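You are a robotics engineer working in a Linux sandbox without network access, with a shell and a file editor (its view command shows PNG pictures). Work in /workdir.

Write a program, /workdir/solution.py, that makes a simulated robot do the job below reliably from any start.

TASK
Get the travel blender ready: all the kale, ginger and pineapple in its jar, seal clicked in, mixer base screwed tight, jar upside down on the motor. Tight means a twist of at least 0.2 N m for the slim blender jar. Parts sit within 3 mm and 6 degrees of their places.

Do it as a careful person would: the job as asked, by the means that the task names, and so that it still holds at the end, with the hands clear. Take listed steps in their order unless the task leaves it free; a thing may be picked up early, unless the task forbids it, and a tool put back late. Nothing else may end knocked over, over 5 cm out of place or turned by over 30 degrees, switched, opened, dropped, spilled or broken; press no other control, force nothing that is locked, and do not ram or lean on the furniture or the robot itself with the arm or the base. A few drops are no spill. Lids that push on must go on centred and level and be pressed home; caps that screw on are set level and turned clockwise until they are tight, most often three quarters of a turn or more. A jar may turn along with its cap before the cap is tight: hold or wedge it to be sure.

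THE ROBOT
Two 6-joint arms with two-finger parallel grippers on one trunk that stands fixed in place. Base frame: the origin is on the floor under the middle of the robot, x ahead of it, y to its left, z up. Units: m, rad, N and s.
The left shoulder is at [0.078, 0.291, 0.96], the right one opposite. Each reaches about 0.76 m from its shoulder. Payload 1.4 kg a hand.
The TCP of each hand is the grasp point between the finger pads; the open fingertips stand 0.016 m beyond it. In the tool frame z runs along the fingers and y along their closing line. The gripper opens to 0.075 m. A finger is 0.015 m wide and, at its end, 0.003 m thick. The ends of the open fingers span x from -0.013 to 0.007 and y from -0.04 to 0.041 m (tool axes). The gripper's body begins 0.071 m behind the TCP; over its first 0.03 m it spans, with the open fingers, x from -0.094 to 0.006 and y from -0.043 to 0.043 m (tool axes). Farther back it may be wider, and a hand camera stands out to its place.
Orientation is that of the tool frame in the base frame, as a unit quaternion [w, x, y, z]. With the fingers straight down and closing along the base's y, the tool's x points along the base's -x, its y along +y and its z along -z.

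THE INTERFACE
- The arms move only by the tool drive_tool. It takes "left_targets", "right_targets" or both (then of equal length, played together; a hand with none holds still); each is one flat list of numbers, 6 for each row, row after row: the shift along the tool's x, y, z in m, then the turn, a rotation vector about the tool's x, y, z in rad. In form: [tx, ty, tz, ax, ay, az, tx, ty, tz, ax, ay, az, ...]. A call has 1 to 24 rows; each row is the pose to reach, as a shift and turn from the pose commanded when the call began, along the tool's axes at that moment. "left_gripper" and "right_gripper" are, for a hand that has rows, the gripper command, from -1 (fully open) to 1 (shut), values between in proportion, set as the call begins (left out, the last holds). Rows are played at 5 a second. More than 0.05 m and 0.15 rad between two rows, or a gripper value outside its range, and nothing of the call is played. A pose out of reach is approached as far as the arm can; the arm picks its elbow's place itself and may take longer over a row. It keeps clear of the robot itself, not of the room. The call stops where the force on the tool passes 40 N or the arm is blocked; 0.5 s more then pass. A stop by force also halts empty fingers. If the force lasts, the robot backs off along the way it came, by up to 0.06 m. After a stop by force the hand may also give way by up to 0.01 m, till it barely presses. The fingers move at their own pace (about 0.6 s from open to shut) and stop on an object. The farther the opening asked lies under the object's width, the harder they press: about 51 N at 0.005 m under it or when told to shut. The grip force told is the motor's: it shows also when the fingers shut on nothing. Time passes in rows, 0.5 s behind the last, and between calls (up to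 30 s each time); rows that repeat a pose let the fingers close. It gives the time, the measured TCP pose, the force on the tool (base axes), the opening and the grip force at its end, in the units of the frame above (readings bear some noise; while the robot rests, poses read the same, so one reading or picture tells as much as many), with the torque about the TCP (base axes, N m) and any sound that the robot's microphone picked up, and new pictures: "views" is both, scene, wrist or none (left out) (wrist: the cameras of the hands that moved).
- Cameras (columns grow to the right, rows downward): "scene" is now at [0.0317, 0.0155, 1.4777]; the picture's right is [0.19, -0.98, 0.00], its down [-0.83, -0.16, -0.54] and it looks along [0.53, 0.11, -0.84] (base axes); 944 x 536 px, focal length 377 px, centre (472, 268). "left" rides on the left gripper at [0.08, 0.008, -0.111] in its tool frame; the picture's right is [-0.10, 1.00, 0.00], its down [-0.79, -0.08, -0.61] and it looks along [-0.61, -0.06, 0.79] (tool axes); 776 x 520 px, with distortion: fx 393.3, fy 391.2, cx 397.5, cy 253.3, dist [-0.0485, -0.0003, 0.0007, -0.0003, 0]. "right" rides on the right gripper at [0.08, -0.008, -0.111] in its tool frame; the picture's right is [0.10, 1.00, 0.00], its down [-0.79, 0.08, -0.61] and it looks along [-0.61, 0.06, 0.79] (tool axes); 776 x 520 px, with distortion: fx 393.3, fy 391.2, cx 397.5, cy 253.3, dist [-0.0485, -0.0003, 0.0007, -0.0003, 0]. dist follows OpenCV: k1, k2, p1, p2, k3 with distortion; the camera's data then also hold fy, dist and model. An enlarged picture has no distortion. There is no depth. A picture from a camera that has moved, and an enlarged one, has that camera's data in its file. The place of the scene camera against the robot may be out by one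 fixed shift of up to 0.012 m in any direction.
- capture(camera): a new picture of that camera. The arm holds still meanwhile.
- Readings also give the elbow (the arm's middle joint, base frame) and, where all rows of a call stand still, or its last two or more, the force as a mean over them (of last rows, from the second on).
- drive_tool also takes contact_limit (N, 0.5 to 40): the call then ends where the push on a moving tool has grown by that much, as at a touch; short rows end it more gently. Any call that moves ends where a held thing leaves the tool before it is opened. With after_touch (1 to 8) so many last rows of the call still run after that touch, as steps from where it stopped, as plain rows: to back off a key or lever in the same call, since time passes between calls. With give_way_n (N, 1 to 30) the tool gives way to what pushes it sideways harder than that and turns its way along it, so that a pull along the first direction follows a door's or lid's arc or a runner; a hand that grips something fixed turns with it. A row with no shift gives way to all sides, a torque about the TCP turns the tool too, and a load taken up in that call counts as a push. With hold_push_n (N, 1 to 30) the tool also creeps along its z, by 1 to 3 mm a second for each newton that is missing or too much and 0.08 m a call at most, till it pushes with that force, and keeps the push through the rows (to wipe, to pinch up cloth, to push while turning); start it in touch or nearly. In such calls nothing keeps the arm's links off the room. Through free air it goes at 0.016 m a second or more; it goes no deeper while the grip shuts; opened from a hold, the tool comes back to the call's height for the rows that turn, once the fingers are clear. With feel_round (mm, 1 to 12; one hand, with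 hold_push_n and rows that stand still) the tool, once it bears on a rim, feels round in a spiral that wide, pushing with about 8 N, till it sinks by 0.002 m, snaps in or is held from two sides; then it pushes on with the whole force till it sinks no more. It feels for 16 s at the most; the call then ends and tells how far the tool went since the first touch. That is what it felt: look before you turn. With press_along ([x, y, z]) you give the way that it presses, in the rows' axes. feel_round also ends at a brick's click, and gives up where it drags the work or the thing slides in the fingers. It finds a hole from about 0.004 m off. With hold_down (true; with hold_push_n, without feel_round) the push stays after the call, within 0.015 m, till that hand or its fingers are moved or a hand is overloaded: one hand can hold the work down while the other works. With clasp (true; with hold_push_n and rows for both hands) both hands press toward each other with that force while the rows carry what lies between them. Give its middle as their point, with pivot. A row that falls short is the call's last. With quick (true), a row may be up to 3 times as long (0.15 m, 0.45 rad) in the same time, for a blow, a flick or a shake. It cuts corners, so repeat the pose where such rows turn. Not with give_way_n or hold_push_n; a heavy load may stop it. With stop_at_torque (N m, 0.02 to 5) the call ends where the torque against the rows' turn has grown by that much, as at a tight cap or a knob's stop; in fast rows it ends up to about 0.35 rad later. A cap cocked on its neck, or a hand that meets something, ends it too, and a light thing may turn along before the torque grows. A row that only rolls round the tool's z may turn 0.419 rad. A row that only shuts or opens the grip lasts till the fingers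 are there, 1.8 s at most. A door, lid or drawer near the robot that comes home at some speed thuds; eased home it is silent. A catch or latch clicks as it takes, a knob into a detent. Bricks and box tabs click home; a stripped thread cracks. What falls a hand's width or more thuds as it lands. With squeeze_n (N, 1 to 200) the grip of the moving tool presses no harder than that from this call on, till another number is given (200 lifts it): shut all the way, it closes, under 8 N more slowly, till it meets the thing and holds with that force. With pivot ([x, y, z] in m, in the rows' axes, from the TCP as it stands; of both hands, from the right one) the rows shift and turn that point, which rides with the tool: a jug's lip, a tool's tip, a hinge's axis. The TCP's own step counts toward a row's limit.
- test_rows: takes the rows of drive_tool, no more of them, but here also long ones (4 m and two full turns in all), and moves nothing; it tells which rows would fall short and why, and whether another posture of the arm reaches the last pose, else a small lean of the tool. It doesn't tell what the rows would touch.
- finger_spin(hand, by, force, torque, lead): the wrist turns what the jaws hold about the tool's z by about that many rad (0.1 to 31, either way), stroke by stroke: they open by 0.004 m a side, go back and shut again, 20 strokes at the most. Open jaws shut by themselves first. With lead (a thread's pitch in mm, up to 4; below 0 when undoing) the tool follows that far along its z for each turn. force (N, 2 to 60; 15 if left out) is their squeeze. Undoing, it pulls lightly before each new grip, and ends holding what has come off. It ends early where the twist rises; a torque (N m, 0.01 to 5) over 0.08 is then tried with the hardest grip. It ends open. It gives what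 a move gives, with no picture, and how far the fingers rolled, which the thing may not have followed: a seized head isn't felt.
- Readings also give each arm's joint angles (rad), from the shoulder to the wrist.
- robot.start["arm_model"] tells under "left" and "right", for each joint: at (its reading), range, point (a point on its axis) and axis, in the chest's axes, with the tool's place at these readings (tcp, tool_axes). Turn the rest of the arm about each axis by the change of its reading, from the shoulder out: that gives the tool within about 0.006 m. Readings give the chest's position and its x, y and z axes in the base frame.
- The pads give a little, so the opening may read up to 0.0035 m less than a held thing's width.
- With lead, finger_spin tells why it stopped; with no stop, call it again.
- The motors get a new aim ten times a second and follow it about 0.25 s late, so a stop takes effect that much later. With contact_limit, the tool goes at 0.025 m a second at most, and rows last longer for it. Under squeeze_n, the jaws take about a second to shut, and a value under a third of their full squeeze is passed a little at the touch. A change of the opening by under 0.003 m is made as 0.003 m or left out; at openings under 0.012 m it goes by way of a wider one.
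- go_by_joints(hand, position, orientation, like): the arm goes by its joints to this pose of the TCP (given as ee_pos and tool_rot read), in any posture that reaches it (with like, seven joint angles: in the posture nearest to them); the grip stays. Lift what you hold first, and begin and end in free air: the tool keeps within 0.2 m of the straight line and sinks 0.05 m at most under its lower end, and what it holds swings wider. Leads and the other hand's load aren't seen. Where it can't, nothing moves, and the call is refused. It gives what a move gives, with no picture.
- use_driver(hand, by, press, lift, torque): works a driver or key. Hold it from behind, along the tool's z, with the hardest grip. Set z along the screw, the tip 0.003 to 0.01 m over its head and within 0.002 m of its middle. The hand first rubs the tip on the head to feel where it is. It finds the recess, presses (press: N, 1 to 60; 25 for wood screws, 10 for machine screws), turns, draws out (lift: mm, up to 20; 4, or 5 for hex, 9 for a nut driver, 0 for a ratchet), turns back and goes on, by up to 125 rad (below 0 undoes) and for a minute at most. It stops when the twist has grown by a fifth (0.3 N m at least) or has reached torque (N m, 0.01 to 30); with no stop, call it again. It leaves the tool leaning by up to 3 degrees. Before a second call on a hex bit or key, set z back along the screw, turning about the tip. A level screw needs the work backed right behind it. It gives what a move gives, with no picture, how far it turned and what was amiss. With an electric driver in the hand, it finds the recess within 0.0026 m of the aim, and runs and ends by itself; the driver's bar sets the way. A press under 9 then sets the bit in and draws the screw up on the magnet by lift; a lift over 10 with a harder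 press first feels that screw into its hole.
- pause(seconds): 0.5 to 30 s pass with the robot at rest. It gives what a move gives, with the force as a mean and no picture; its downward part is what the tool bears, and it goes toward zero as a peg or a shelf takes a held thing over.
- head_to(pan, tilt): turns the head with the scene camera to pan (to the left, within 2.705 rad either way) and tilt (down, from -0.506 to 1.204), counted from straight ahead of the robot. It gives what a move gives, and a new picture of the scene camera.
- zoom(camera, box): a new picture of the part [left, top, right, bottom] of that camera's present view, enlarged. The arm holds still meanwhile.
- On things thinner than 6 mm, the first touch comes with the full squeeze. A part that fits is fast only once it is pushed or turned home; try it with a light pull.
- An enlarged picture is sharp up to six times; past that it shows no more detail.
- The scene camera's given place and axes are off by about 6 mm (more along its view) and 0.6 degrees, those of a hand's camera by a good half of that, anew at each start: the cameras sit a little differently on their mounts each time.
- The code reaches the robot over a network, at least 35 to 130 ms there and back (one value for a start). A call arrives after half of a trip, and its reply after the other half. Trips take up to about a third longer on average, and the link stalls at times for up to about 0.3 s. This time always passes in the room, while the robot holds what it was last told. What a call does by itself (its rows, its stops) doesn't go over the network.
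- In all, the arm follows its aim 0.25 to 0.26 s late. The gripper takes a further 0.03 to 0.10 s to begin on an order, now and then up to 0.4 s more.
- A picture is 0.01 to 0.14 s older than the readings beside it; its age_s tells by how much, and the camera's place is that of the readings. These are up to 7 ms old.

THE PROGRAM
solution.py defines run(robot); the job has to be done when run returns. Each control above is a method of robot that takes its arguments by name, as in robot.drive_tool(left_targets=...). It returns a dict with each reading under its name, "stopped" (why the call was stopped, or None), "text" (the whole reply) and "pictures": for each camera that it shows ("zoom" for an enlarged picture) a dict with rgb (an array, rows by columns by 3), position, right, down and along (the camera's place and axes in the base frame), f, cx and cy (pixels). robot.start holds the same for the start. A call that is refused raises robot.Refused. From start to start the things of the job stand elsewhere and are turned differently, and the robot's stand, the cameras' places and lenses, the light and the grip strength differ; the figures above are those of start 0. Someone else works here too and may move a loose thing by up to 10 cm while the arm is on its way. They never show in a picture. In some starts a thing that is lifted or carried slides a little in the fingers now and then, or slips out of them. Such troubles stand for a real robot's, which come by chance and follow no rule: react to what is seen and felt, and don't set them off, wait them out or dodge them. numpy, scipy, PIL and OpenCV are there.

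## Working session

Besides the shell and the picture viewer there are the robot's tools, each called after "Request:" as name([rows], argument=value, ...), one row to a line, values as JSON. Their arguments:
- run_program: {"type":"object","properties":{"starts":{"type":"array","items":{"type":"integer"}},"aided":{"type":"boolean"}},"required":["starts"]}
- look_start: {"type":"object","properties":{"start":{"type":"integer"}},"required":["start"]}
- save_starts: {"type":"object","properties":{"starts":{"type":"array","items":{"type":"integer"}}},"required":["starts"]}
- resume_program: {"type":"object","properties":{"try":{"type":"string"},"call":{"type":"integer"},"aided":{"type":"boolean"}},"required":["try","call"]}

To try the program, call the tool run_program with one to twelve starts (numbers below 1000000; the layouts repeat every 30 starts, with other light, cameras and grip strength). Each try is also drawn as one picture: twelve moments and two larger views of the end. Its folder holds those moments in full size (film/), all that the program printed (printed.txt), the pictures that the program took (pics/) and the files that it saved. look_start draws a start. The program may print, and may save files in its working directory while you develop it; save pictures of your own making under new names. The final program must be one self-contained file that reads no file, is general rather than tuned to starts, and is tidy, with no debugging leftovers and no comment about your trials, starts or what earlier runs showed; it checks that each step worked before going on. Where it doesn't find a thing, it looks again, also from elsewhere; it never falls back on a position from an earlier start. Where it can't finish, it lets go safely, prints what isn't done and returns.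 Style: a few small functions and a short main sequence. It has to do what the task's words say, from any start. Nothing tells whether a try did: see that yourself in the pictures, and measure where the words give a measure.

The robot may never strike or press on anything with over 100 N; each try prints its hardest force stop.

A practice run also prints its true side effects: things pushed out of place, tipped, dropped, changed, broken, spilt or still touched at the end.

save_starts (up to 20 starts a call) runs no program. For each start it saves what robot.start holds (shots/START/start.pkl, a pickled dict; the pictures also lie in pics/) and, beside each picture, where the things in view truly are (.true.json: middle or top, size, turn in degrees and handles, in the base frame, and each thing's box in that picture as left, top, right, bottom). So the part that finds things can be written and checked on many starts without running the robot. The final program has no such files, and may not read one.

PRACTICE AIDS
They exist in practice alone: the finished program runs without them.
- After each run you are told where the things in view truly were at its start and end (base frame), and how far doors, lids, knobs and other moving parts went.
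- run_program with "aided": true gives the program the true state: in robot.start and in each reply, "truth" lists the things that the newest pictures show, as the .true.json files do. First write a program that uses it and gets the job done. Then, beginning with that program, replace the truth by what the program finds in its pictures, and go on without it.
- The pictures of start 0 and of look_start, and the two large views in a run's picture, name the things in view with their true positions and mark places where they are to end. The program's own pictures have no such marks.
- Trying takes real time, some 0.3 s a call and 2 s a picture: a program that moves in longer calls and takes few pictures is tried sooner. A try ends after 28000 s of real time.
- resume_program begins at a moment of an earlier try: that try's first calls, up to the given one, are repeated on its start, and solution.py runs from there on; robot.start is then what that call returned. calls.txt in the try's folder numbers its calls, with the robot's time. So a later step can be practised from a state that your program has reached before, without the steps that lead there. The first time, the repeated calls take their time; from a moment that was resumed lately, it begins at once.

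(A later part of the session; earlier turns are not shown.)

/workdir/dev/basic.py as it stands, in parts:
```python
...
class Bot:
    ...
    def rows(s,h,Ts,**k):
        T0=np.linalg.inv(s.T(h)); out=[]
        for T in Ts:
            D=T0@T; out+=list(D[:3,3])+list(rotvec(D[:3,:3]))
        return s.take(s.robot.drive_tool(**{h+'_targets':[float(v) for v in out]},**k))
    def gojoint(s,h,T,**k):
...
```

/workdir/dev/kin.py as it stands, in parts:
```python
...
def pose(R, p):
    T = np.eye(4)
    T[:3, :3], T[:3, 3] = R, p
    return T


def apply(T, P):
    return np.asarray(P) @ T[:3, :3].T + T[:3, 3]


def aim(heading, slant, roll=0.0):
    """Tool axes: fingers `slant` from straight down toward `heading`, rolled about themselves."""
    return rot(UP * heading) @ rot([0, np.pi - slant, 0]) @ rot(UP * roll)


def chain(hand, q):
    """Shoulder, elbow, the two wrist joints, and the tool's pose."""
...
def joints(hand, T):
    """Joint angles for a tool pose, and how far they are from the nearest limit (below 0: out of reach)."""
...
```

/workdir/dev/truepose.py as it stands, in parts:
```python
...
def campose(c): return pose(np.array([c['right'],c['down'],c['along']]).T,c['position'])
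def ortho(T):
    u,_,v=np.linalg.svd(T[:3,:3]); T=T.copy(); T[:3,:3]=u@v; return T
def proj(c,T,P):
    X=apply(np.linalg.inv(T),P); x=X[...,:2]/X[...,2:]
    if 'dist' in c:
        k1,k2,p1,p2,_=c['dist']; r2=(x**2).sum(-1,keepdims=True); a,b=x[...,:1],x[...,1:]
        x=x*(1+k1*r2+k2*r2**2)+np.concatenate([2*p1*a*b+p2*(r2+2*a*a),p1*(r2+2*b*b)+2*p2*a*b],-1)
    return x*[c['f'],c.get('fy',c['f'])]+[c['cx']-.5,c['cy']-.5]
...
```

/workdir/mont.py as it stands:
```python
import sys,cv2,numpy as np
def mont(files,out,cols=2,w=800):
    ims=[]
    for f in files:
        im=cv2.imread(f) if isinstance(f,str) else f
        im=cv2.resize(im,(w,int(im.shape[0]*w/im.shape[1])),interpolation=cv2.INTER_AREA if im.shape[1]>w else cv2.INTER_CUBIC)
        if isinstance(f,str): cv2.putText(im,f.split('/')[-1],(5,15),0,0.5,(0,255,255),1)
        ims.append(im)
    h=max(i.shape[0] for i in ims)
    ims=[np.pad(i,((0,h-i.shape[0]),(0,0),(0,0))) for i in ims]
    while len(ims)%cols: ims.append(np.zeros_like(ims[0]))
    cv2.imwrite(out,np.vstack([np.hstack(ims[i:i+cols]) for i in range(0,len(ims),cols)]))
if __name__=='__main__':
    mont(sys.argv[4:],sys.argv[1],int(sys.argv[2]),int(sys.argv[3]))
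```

View /workdir/pics/a.png

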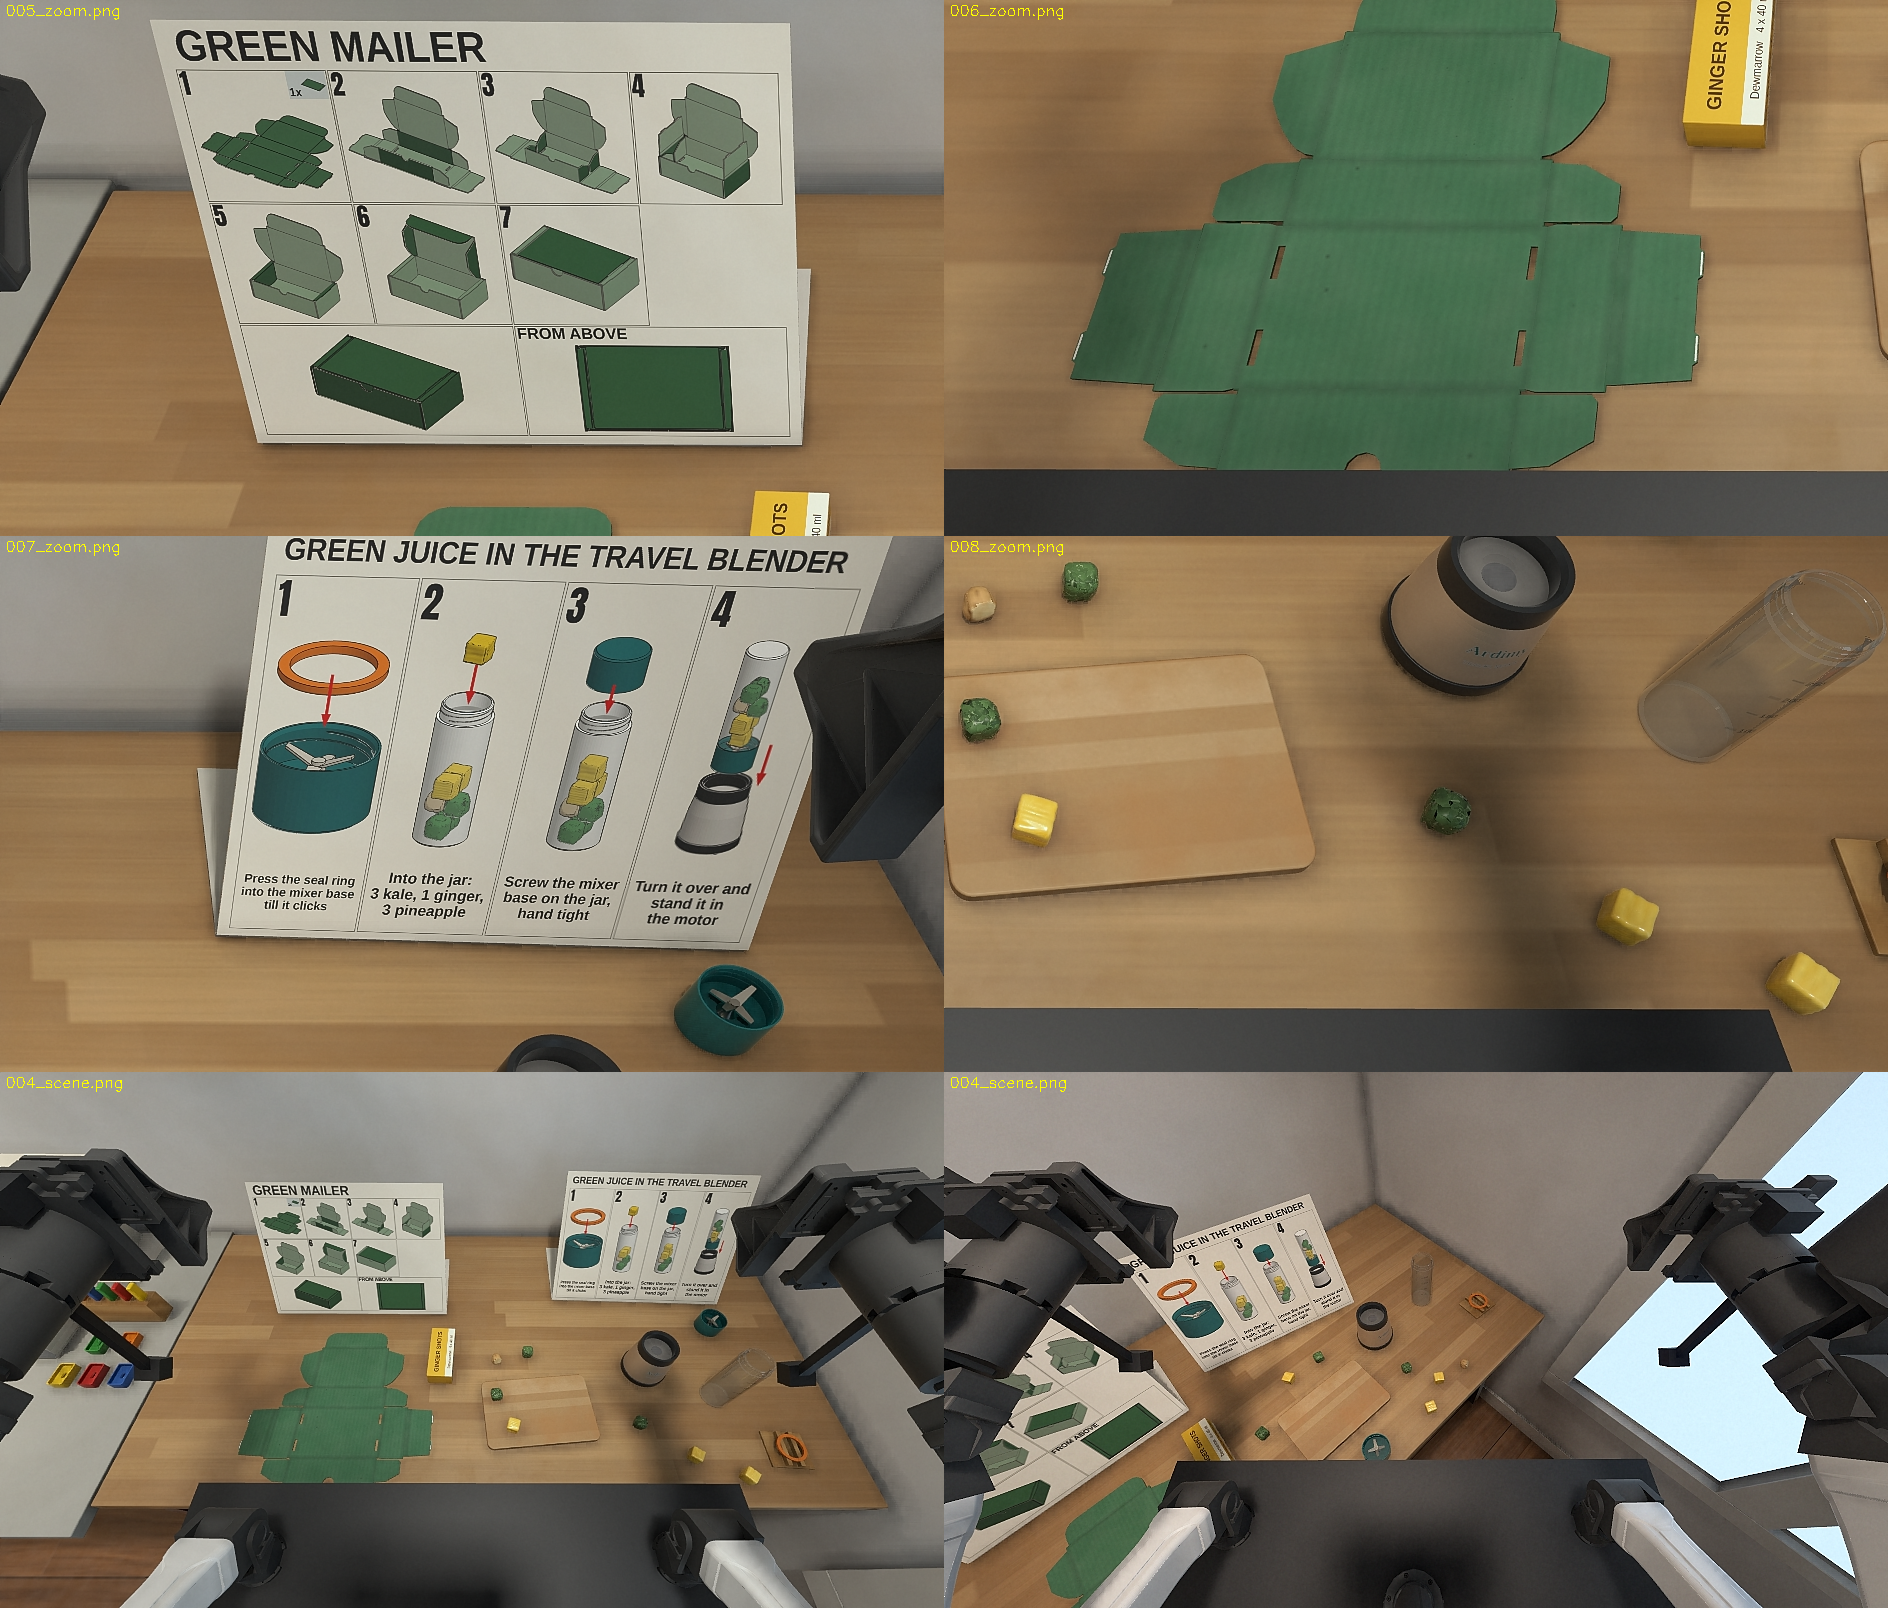

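```bash
cd /workdir; cat > solution.py <<'E'
import sys; sys.path.insert(0,'/workdir/dev')
from basic import *
from truepose import *
PARK=np.array([0,-0.9,2.0,0.2,np.pi/2,0])
def run(robot):
    b=Bot(robot); out={}
    def zoom(cam,P,r,name):
        c=robot.capture(camera=cam)['pictures'][cam]; T=ortho(campose(c)); u,v=proj(c,T,np.array(P)); s=c['f']*r/apply(np.linalg.inv(T),P)[2]
        H,W=c['rgb'].shape[:2]
        z=robot.zoom(camera=cam,box=[int(max(0,u-1.5*s)),int(max(0,v-s)),int(min(W,u+1.5*s)),int(min(H,v+s))])['pictures']['zoom']
        out[name]=(c,z,dict(b.r,pictures=0))
    b.gojoint('left',chain('left',PARK)[1])
    b.gojoint('right',chain('right',PARK)[1])
    robot.head_to(pan=0,tilt=1.0)
    zoom('scene',[0.503,-0.086,0.758],0.09,'sbase')
    zoom('scene',[0.714,-0.105,0.758],0.1,'sring')
    zoom('scene',[0.678,0.04,0.817],0.11,'sjar')
    zoom('scene',[0.548,0.138,0.79],0.1,'smotor')
    b.gojoint('right',pose(aim(0.45,0.5),[0.48,-0.1,0.95]))
    b.gojoint('right',pose(aim(0.45,0.5),[0.52,-0.075,0.83])); zoom('right',[0.503,-0.086,0.765],0.05,'base1')
    b.gojoint('right',pose(aim(0.45,0.1),[0.47,-0.10,0.82])); zoom('right',[0.503,-0.086,0.765],0.05,'base2')
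    b.gojoint('right',pose(aim(0.3,0.9),[0.6,-0.14,0.88]))
    b.gojoint('right',pose(aim(0.3,0.9),[0.69,-0.11,0.82])); zoom('right',[0.714,-0.105,0.757],0.06,'ring')
    b.gojoint('right',pose(aim(0.3,0.9),[0.55,-0.1,0.98]))
    b.gojoint('right',pose(aim(0.5,0.9),[0.62,0.01,0.95])); zoom('right',[0.678,0.04,0.88],0.06,'jar')
    b.gojoint('right',pose(aim(0.7,0.7),[0.52,0.11,0.95])); zoom('right',[0.548,0.138,0.82],0.07,'motor')
    b.gojoint('right',pose(aim(0.3,0.3),[0.35,-0.2,1.0]))
    # the gripper, seen by the head
    for i,(R,g) in enumerate([(aim(np.pi/2,1.5,0),-1),(aim(np.pi/2,1.2,-1.2),-1),(aim(np.pi/2,1.5,0),1)]):
        T=pose(R,[0.36,0.05,1.1]); print(joints('right',T))
        b.gojoint('right',T,right_gripper=g); b.rows('right',[T]*4)
        zoom('scene',apply(T,[0,0,-0.08]),0.13,'grip%d'%i)
    pickle.dump(out,open('close.pkl','wb'))
E
cd dev; python3 -c "
from kin import *
for R in [aim(np.pi/2,1.5,0),aim(np.pi/2,1.2,-1.2),aim(np.pi/2,1.2,1.2)]: print(joints('right',pose(R,[0.36,0.05,1.1])))
for R,p in [(aim(0.3,0.9),[0.69,-0.11,0.82]),(aim(0.5,0.9),[0.62,0.01,0.95]),(aim(0.7,0.7),[0.52,0.11,0.95]),(aim(0.45,0.1),[0.47,-0.10,0.82])]: print(joints('right',pose(R,p))[1])
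"
```

```text
(array([ 0.55796648,  0.05666474,  1.98643687, -0.33916018,  0.56196734,
       -0.11285745]), np.float64(0.5269673401418219))
(array([ 0.65966503, -0.02576027,  1.87313066,  0.28874014,  0.74292218,
       -1.63707798]), np.float64(0.42192202039986837))
(array([0.53203675, 0.24874715, 1.54546701, 0.43048799, 0.63813425,
       0.64821226]), np.float64(0.603134254974439))
0.7975851124849237
0.5387393531020587
-0.0354851278240067
0.5304243092136789
```

Request:
run_program(starts=[0], aided=true)

```text
start 0: the program crashed; ended at 23 s after 26 calls; force stops 0; side effects: none; picture: runs/009_start0/film.png
truly, at the start (base frame, m): small mixer base middle [0.503, -0.086, 0.758], turned 124.0 degrees; pineapple cube middle [0.374, 0.366, 0.752], turned 120.0 degrees; pineapple cube middle [0.477, 0.26, 0.752], turned 31.0 degrees; pineapple cube middle [0.412, -0.046, 0.752], turned 93.0 degrees; ginger nub middle [0.382, 0.032, 0.751], turned -90.0 degrees; kale wad middle [0.469, 0.066, 0.752], turned 38.0 degrees; kale wad middle [0.346, -0.004, 0.752], turned 98.0 degrees; kale wad middle [0.294, 0.064, 0.752], turned 127.0 degrees; seal ring middle [0.714, -0.105, 0.757], turned -28.0 degrees; slim blender jar middle [0.678, 0.04, 0.817], turned 115.0 degrees; small chopping board middle [0.339, 0.219, 0.746], turned -45.0 degrees; travel blender motor middle [0.548, 0.138, 0.791], turned -45.0 degrees; ginger shot pack middle [0.244, 0.477, 0.758], turned 43.0 degrees
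truly, at the end (base frame, m): small mixer base middle [0.503, -0.086, 0.758], turned 124.0 degrees; pineapple cube middle [0.374, 0.366, 0.752], turned 120.0 degrees; pineapple cube middle [0.477, 0.26, 0.752], turned 31.0 degrees; pineapple cube middle [0.412, -0.046, 0.752], turned 93.0 degrees; ginger nub middle [0.382, 0.032, 0.751], turned -90.0 degrees; kale wad middle [0.469, 0.066, 0.752], turned 38.0 degrees; kale wad middle [0.346, -0.004, 0.752], turned 98.0 degrees; kale wad middle [0.294, 0.064, 0.752], turned 127.0 degrees; seal ring middle [0.714, -0.105, 0.757], turned -28.0 degrees; slim blender jar middle [0.678, 0.04, 0.817], turned 115.0 degrees; travel blender motor middle [0.548, 0.138, 0.791], turned -45.0 degrees; drying rest middle [0.714, -0.105, 0.747], turned -28.0 degrees; leaflet middle [0.725, 0.322, 0.873], turned -27.0 degrees; small chopping board middle [0.339, 0.219, 0.746], turned -45.0 degrees
Traceback (most recent call last):
  File "solution.py", line 26, in run
    b.gojoint('right',pose(aim(0.7,0.7),[0.52,0.11,0.95])); zoom('right',[0.548,0.138,0.82],0.07,'motor')
    ~~~~~~~~~^^^^^^^^^^^^^^^^^^^^^^^^^^^^^^^^^^^^^^^^^^^^^
  File "/workdir/dev/basic.py", line 19, in gojoint
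    q1,m=joints(h,T); assert m>0,(m,q1)
                             ^^^
AssertionError: (np.float64(-0.0354851278240067), array([0.7, 1.2, 0.2, 1. , 1.6, 0. ]))
```

```bash
cd /workdir; sed -i "s/aim(0.7,0.7),\[0.52,0.11,0.95\]/aim(0.7,0.75),[0.51,0.10,0.93]/" solution.py
```

```text
(no output)
```

Request:
run_program(starts=[0], aided=true)

```text
start 0: the program ran to its end; ended at 40 s after 42 calls; force stops 0; side effects: none; picture: runs/010_start0/film.png
truly, at the start (base frame, m): small mixer base middle [0.503, -0.086, 0.758], turned 124.0 degrees; pineapple cube middle [0.374, 0.366, 0.752], turned 120.0 degrees; pineapple cube middle [0.477, 0.26, 0.752], turned 31.0 degrees; pineapple cube middle [0.412, -0.046, 0.752], turned 93.0 degrees; ginger nub middle [0.382, 0.032, 0.751], turned -90.0 degrees; kale wad middle [0.469, 0.066, 0.752], turned 38.0 degrees; kale wad middle [0.346, -0.004, 0.752], turned 98.0 degrees; kale wad middle [0.294, 0.064, 0.752], turned 127.0 degrees; seal ring middle [0.714, -0.105, 0.757], turned -28.0 degrees; slim blender jar middle [0.678, 0.04, 0.817], turned 115.0 degrees; small chopping board middle [0.339, 0.219, 0.746], turned -45.0 degrees; travel blender motor middle [0.548, 0.138, 0.791], turned -45.0 degrees; ginger shot pack middle [0.244, 0.477, 0.758], turned 43.0 degrees
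truly, at the end (base frame, m): small mixer base middle [0.503, -0.086, 0.758], turned 124.0 degrees; pineapple cube middle [0.374, 0.366, 0.752], turned 120.0 degrees; pineapple cube middle [0.477, 0.26, 0.752], turned 31.0 degrees; pineapple cube middle [0.412, -0.046, 0.752], turned 93.0 degrees; ginger nub middle [0.382, 0.032, 0.751], turned -90.0 degrees; kale wad middle [0.469, 0.066, 0.752], turned 38.0 degrees; kale wad middle [0.346, -0.004, 0.752], turned 98.0 degrees; kale wad middle [0.294, 0.064, 0.752], turned 127.0 degrees; slim blender jar middle [0.678, 0.04, 0.817], turned 115.0 degrees; travel blender motor middle [0.548, 0.138, 0.791], turned -45.0 degrees; small chopping board middle [0.339, 0.219, 0.746], turned -45.0 degrees
(array([ 0.6,  0.1,  2. , -0.3,  0.6, -0.1]), np.float64(0.5269673401418219))
(array([ 0.7, -0. ,  1.9,  0.3,  0.7, -1.6]), np.float64(0.42192202039986837))
(array([ 0.6,  0.1,  2. , -0.3,  0.6, -0.1]), np.float64(0.5269673401418219))
```

```bash
cd /workdir; Z=($(ls runs/010_start0/pics/*zoom.png)); python3 mont.py pics/a.png 2 900 ${Z[@]:4:5} ${Z[0]};  python3 mont.py pics/b.png 2 800 ${Z[@]:9:3} ${Z[2]}
```

```text
(no output)
```

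View /workdir/pics/a.png

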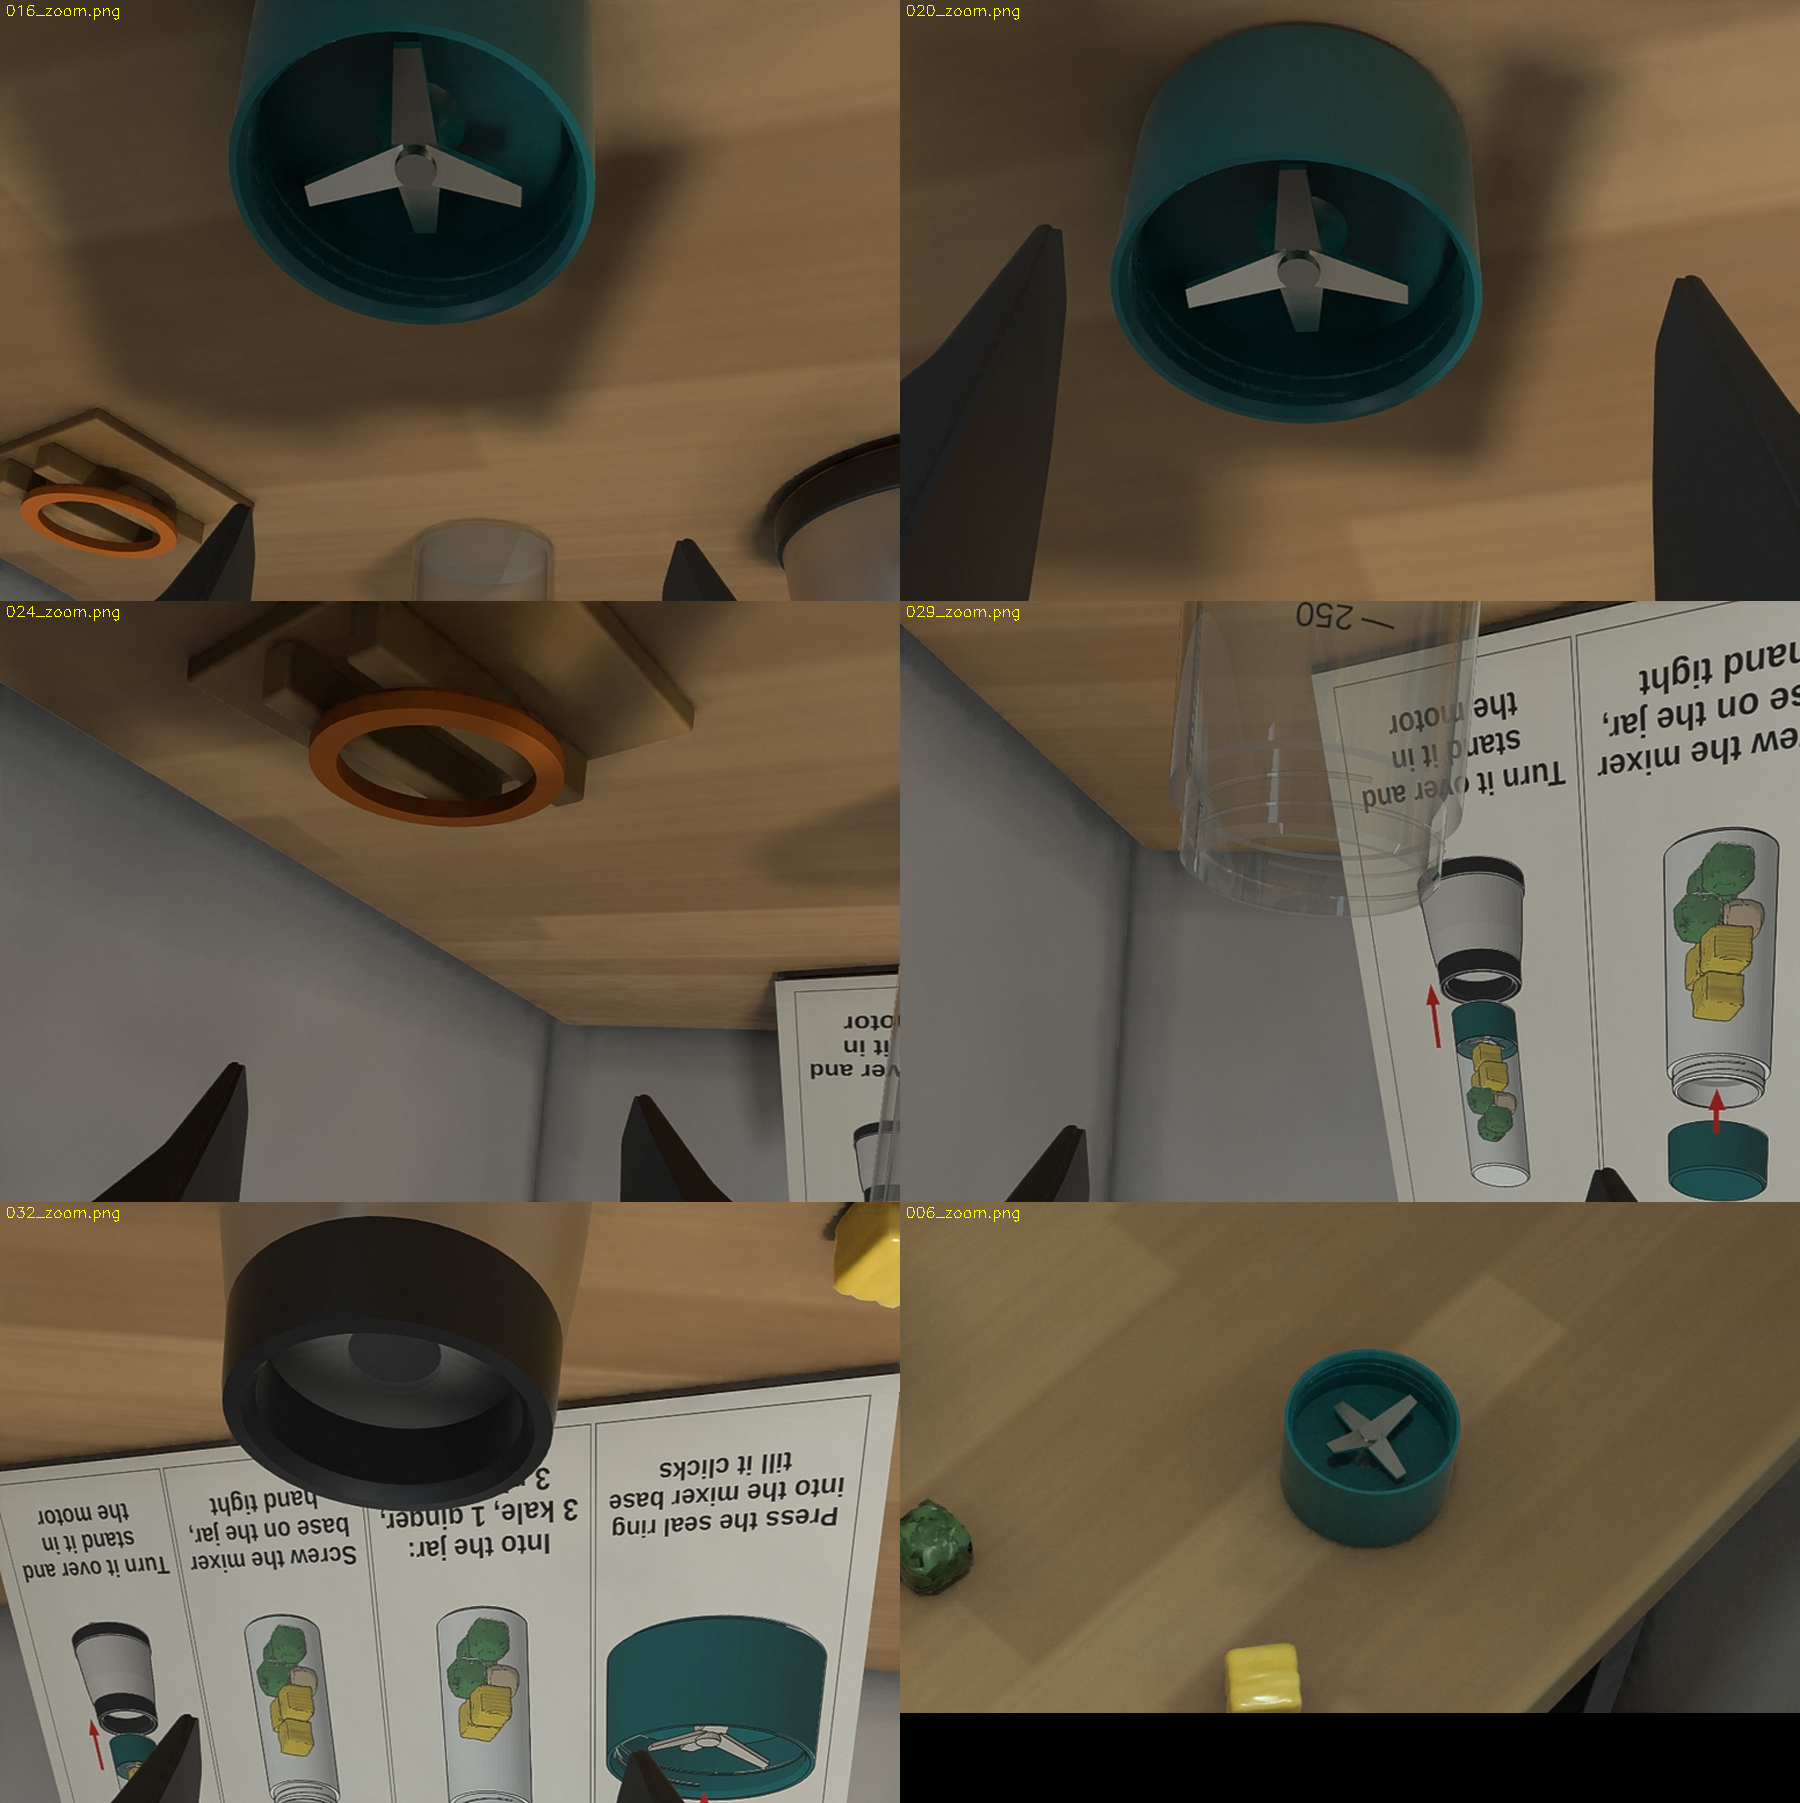

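View /workdir/pics/b.png

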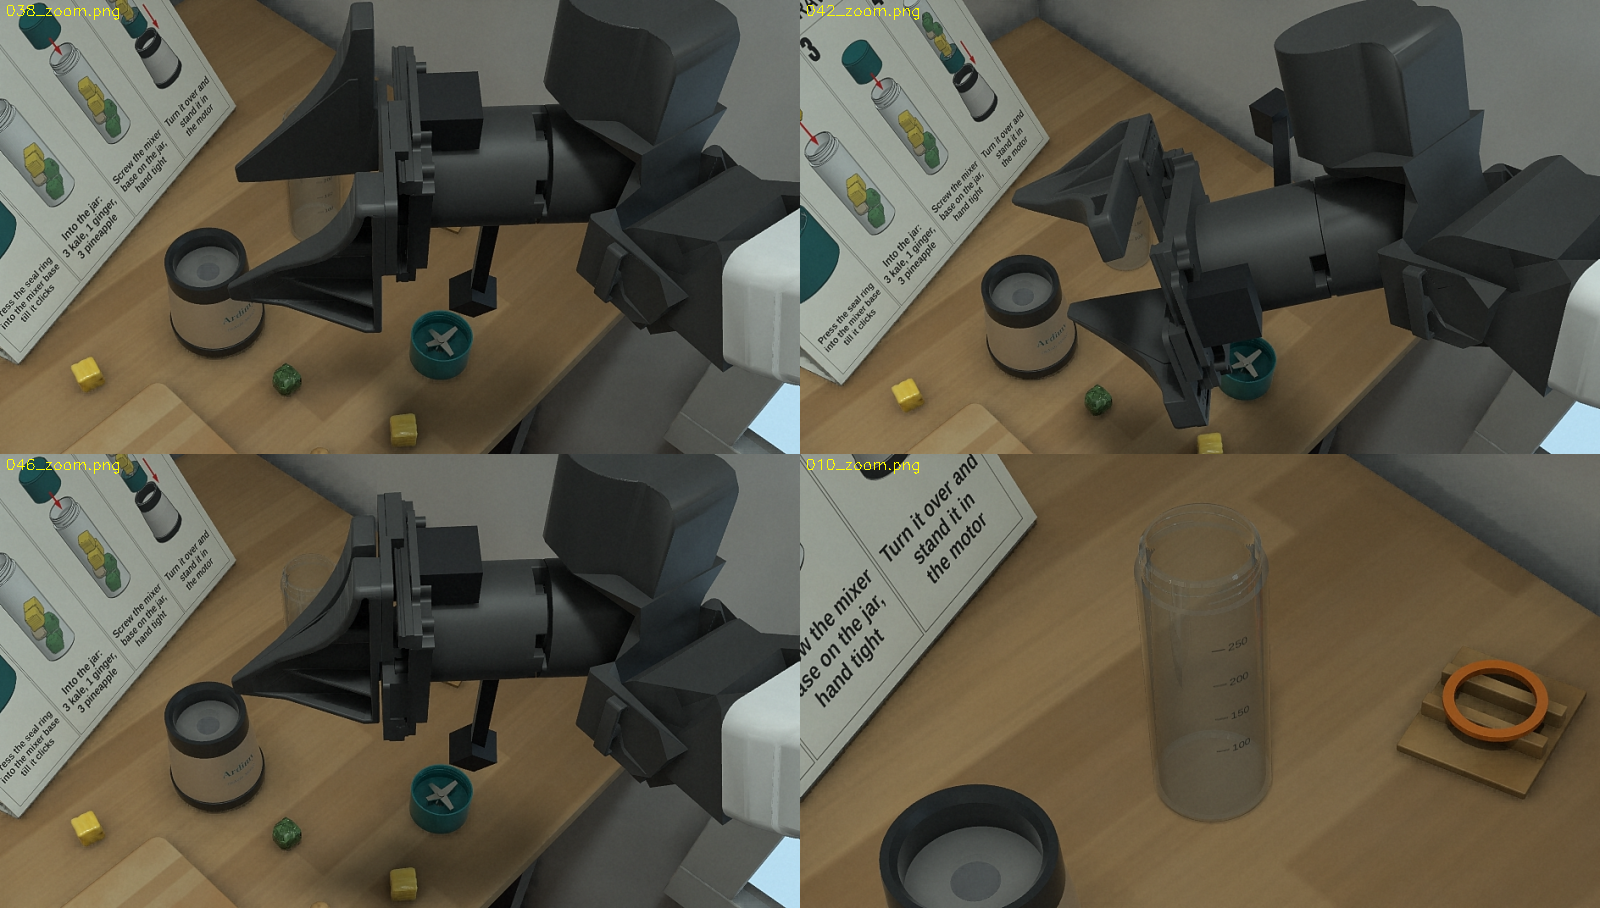

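```bash
cd /workdir/dev; cat > p1_geometry.py <<'E'
"""Gets the travel blender ready: food in the jar, seal clicked in, base screwed on, jar on the motor.

The head camera maps the grain of the table. Every picture of a hand camera is matched to that map,
which calibrates both arms and all three cameras; the things are then measured by their outlines.
"""
import cv2
import numpy as np
from scipy.spatial.transform import Rotation

# ---------------------------------------------------------------- geometry and the arms' kinematics

UP = np.array([0.0, 0.0, 1.0])
SIDE = {"left": 1.0, "right": -1.0}
OTHER = {"left": "right", "right": "left"}
UPPER_ARM, FOREARM, FOREARM_BEND, WRIST_LINK = 0.264, 0.2522, 0.2402, 0.0739
WRIST_IN_TOOL = np.array([-0.0441, 0.0, -0.1663])
LOW = np.array([-2.583, -1.536, 0.035, -1.536, 0.035, -2.059])
HIGH = np.array([3.019, 2.059, 3.054, 1.536, 3.107, 2.059])
PARK = np.array([0.0, -0.9, 2.0, 0.2, np.pi / 2, 0.0])
FULL_OPENING = 0.075


class Failed(Exception):
    """A step did not work."""


def norm(v):
    return np.linalg.norm(v, axis=-1)


def unit(v):
    return v / norm(v)[..., None]


def vector(x, y, z):
    return np.stack(np.broadcast_arrays(x, y, z), -1).astype(float)


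def rot(v):
    v = np.array(v, float)
    return Rotation.from_rotvec(v.reshape(-1, 3)).as_matrix().reshape(v.shape[:-1] + (3, 3))


def rotvec(R):
    return Rotation.from_matrix(R.reshape(-1, 3, 3).copy()).as_rotvec().reshape(R.shape[:-2] + (3,))


def pose(R=np.eye(3), p=(0, 0, 0)):
    T = np.zeros(np.broadcast_shapes(R.shape[:-2], np.shape(p)[:-1]) + (4, 4))
    T[..., :3, :3], T[..., :3, 3], T[..., 3, 3] = R, p, 1
    return T


def shift(x=0.0, y=0.0, z=0.0):
    return pose(p=vector(x, y, z))


def twist(x, about=np.zeros(3)):
    """The pose that turns by x[:3] about a point and shifts by x[3:]."""
    R = rot(x[..., :3])
    return pose(R, about - R @ about + x[..., 3:])


def apply(T, points):
    return np.asarray(points) @ np.swapaxes(T[..., :3, :3], -1, -2) + (T[:3, 3] if T.ndim == 2 else T[..., None, :3, 3])


inv = np.linalg.inv


def aim(heading, slant, roll=0.0):
    """Tool axes with the fingers `slant` from straight down toward `heading`, rolled about themselves."""
    return rot(vector(0, 0, heading)) @ rot(vector(0, np.pi - slant, 0)) @ rot(vector(0, 0, roll))


def between(A, B, count):
    """`count` evenly spaced poses on the straight way from A to B, ending with B."""
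    t = np.linspace(0, 1, count + 1)[1:, None]
    return pose(rot(t * rotvec(B[:3, :3] @ A[:3, :3].T)) @ A[:3, :3], A[:3, 3] + t * (B[:3, 3] - A[:3, 3]))


def chain(hand, q):
    """The poses of the upper arm, the forearm, the wrist link and the tool at the joint angles q."""
    s, q = SIDE[hand], np.moveaxis(q, -1, 0)
    upper = pose(rot(vector(0, 0, -s * q[0])), [0.06, 0.3 * s, 0.96]) @ pose(rot(vector(0, q[1], 0)), [0.02, 0, 0])
    fore = upper @ pose(rot(vector(0, q[2] - FOREARM_BEND, 0)), [0, 0, UPPER_ARM])
    wrist = fore @ pose(rot(vector(0, q[3] + FOREARM_BEND, 0)), [0, 0, FOREARM])
    swing = rot(vector(s * (np.pi / 2 - q[4]), 0, 0)) @ rot(vector(0, 0, -s * q[5]))
    return upper, fore, wrist, wrist @ pose(swing, [0, 0, WRIST_LINK]) @ pose(p=-WRIST_IN_TOOL)


def joints(hand, T):
    """The joint angles for tool poses, and the elbow's margin to full stretch (below 0: out of reach)."""
    s = SIDE[hand]
    wrist = T[..., :3, 3] + T[..., :3, :3] @ WRIST_IN_TOOL - [0.06, 0.3 * s, 0.96]
    heading = np.arctan2(wrist[..., 1], wrist[..., 0])
    R = rot(vector(0, 0, -heading)) @ T[..., :3, :3]
    pitch = (np.arctan2(R[..., 0, 2], R[..., 2, 2]) + 1) % (2 * np.pi) - 1
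    swing = np.arcsin(np.clip(R[..., 1, 2], -1, 1))
    roll = np.arctan2(R[..., 1, 0], R[..., 1, 1])
    x = norm(wrist[..., :2]) - 0.02 - WRIST_LINK * np.sin(pitch)
    z = wrist[..., 2] - WRIST_LINK * np.cos(pitch)
    cosine = (x * x + z * z - UPPER_ARM ** 2 - FOREARM ** 2) / (2 * UPPER_ARM * FOREARM)
    bend = np.arccos(np.clip(cosine, -1, 1))
    lift = np.arctan2(x, z) - np.arctan2(FOREARM * np.sin(bend), UPPER_ARM + FOREARM * np.cos(bend))
    elbow = bend + FOREARM_BEND
    return np.stack([-s * heading, lift, elbow, pitch - lift - elbow, np.pi / 2 + s * swing, -s * roll], -1), 2 * (0.985 - cosine)

E
cat > build.sh <<'E'
#!/bin/bash
cd /workdir/dev
for f in p[0-9]_*.py; do cat $f; echo; done | sed -e :a -e '/^\n*$/{$d;N;ba' -e '}' > lib.py
E
chmod +x build.sh; ./build.sh; cat > t_design.py <<'E'
from lib import *
import kin
np.set_printoptions(precision=2,suppress=True,linewidth=200)
rng=np.random.default_rng(0)
q=rng.uniform([0,-.5,.6,-.5,.3,-1.9],[1,1,2,1.5,2.8,1.9],(5,6))
for h in SIDE:
    T=chain(h,q)[3]; print(abs(T[2]-kin.chain(h,q[2])[1]).max(), abs(joints(h,T)[0]-q).max())
h='left'
M=pose(np.array([[-0.1,1,0],[-.79,-.08,-.61],[-.61,-.06,.79]]).T,[0.08,0.008,-0.111])
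N=300000
q=rng.uniform([-.2,-.7,.5,-.6,.2,-1.85],[1.3,1.3,2.5,1.45,2.95,1.85],(N,6))
L=chain(h,q); T=L[3]; C=T@M; c=C[:,:3,3]; d=C[:,:3,:3]@unit(np.array([0,-0.25,1.]))
pts=np.concatenate([apply(T,[[0,0,.02],[.1,0,-.11],[-.09,.08,-.07],[-.09,-.08,-.07],[0,.08,-.07],[0,-.08,-.07],[-.09,0,-.17],[0,0,-.17]]),L[2][:,None,:3,3]],1)
g=c+d*((0.74-c[:,2])/d[:,2])[:,None]
ok=(d[:,2]<-0.6)&(pts[...,2].min(1)>0.935)&(c[:,2]<1.12)&(pts[...,0].min(1)>0.2)&(pts[...,0].max(1)<0.56)&(pts[...,1].min(1)>-0.15)&(pts[...,1].max(1)<0.33)&(((pts[...,0]+abs(pts[...,1]))/2**.5).max(1)<0.5)&(norm(g[:,:2]-[0.47,0.02])<0.08)
q=q[ok]; print(len(q)); print(q.min(0),q.max(0))
def jac(q,cam):
    def F(x):
        T=twist(x[6:12],np.array([.06,.3,.96]))@chain(h,q+x[:6])[3]
        return T@M@twist(x[12:18])@inv(M) if cam else T
    T0=F(np.zeros(18)); J=[]
    for e in np.eye(18)*1e-5:
        T=F(e); J.append(np.c_[rotvec(T[:,:3,:3]@T0[:,:3,:3].transpose(0,2,1))/0.003,(T[:,:3,3]-T0[:,:3,3])/0.001]/1e-5)
    return np.stack(J,-1)
J=jac(q,True); I=np.einsum('nki,nkj->nij',J,J)
P0=np.diag(1/np.array([.015]*3+[.05]*3+[.01]*3+[.01]*3+[.006]*3+[.003]*3)**2)
n=4000
Tt=np.concatenate([pose(aim(rng.uniform(-1.5,0.3,n),rng.uniform(0,1.5,n)),np.c_[rng.uniform(.25,.7,n),rng.uniform(-.1,.4,n),rng.uniform(.76,.9,n)]),pose(aim(rng.uniform(-3,3,n),1.57,np.pi),np.c_[rng.uniform(.3,.45,n),rng.uniform(-.1,.1,n),rng.uniform(.84,.9,n)])])
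qt,m=joints(h,Tt); qt=qt[(m>0)&(qt>LOW).all(1)&(qt<HIGH).all(1)]; Jt=jac(qt,False); A=np.einsum('nki,nkj->ij',Jt,Jt)/len(qt)
for K in (6,8,10):
    sel=list(rng.integers(len(q),size=K))
    for it in range(4*K):
        k=it%K; H=P0+sum(I[i] for j,i in enumerate(sel) if j!=k)
        v=np.einsum('nij,ji->n',inv(H+I),A); sel[k]=v.argmin()
    print(K,np.sqrt(v.min()/6)); print(q[sel][np.argsort(q[sel][:,5])])
E
python3 t_design.py
```

```text
2.220446049250313e-16 2.6645352591003757e-15
2.220446049250313e-16 2.6645352591003757e-15
97
[ 0.04 -0.42  0.76  0.32  0.84 -1.84] [1.14 0.81 2.38 1.44 2.3  1.85]
6 1.2935733408050605
[[ 0.58 -0.22  2.32  0.32  1.65 -1.84]
 [ 1.1   0.75  1.19  1.28  2.3  -1.55]
 [ 0.33  0.28  1.49  1.26  1.26 -0.74]
 [ 1.08  0.43  1.55  1.05  2.3  -0.17]
 [ 0.62  0.78  0.8   1.41  1.57  1.15]
 [ 0.27 -0.24  2.38  0.39  0.98  1.68]]
8 1.1982902886756812
[[ 1.1   0.75  1.19  1.28  2.3  -1.55]
 [ 0.83 -0.07  2.25  0.39  2.07 -1.36]
 [ 0.39  0.09  1.53  1.22  1.44 -0.93]
 [ 0.51 -0.42  2.21  0.79  1.71 -0.6 ]
 [ 0.04  0.1   1.72  1.32  0.96  0.04]
 [ 0.27  0.44  1.49  1.06  1.15  1.03]
 [ 0.88  0.39  1.19  1.3   1.74  1.52]
 [ 0.27 -0.24  2.38  0.39  0.98  1.68]]
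10 1.1278797087759422
[[ 0.58 -0.22  2.32  0.32  1.65 -1.84]
 [ 1.1   0.75  1.19  1.28  2.3  -1.55]
 [ 1.1   0.75  1.19  1.28  2.3  -1.55]
 [ 0.39  0.09  1.53  1.22  1.44 -0.93]
 [ 0.39  0.52  1.22  1.35  1.46 -0.6 ]
 [ 1.08  0.43  1.55  1.05  2.3  -0.17]
 [ 0.27  0.44  1.49  1.06  1.15  1.03]
 [ 0.88  0.39  1.19  1.3   1.74  1.52]
 [ 0.27 -0.24  2.38  0.39  0.98  1.68]
 [ 0.27 -0.24  2.38  0.39  0.98  1.68]]
```

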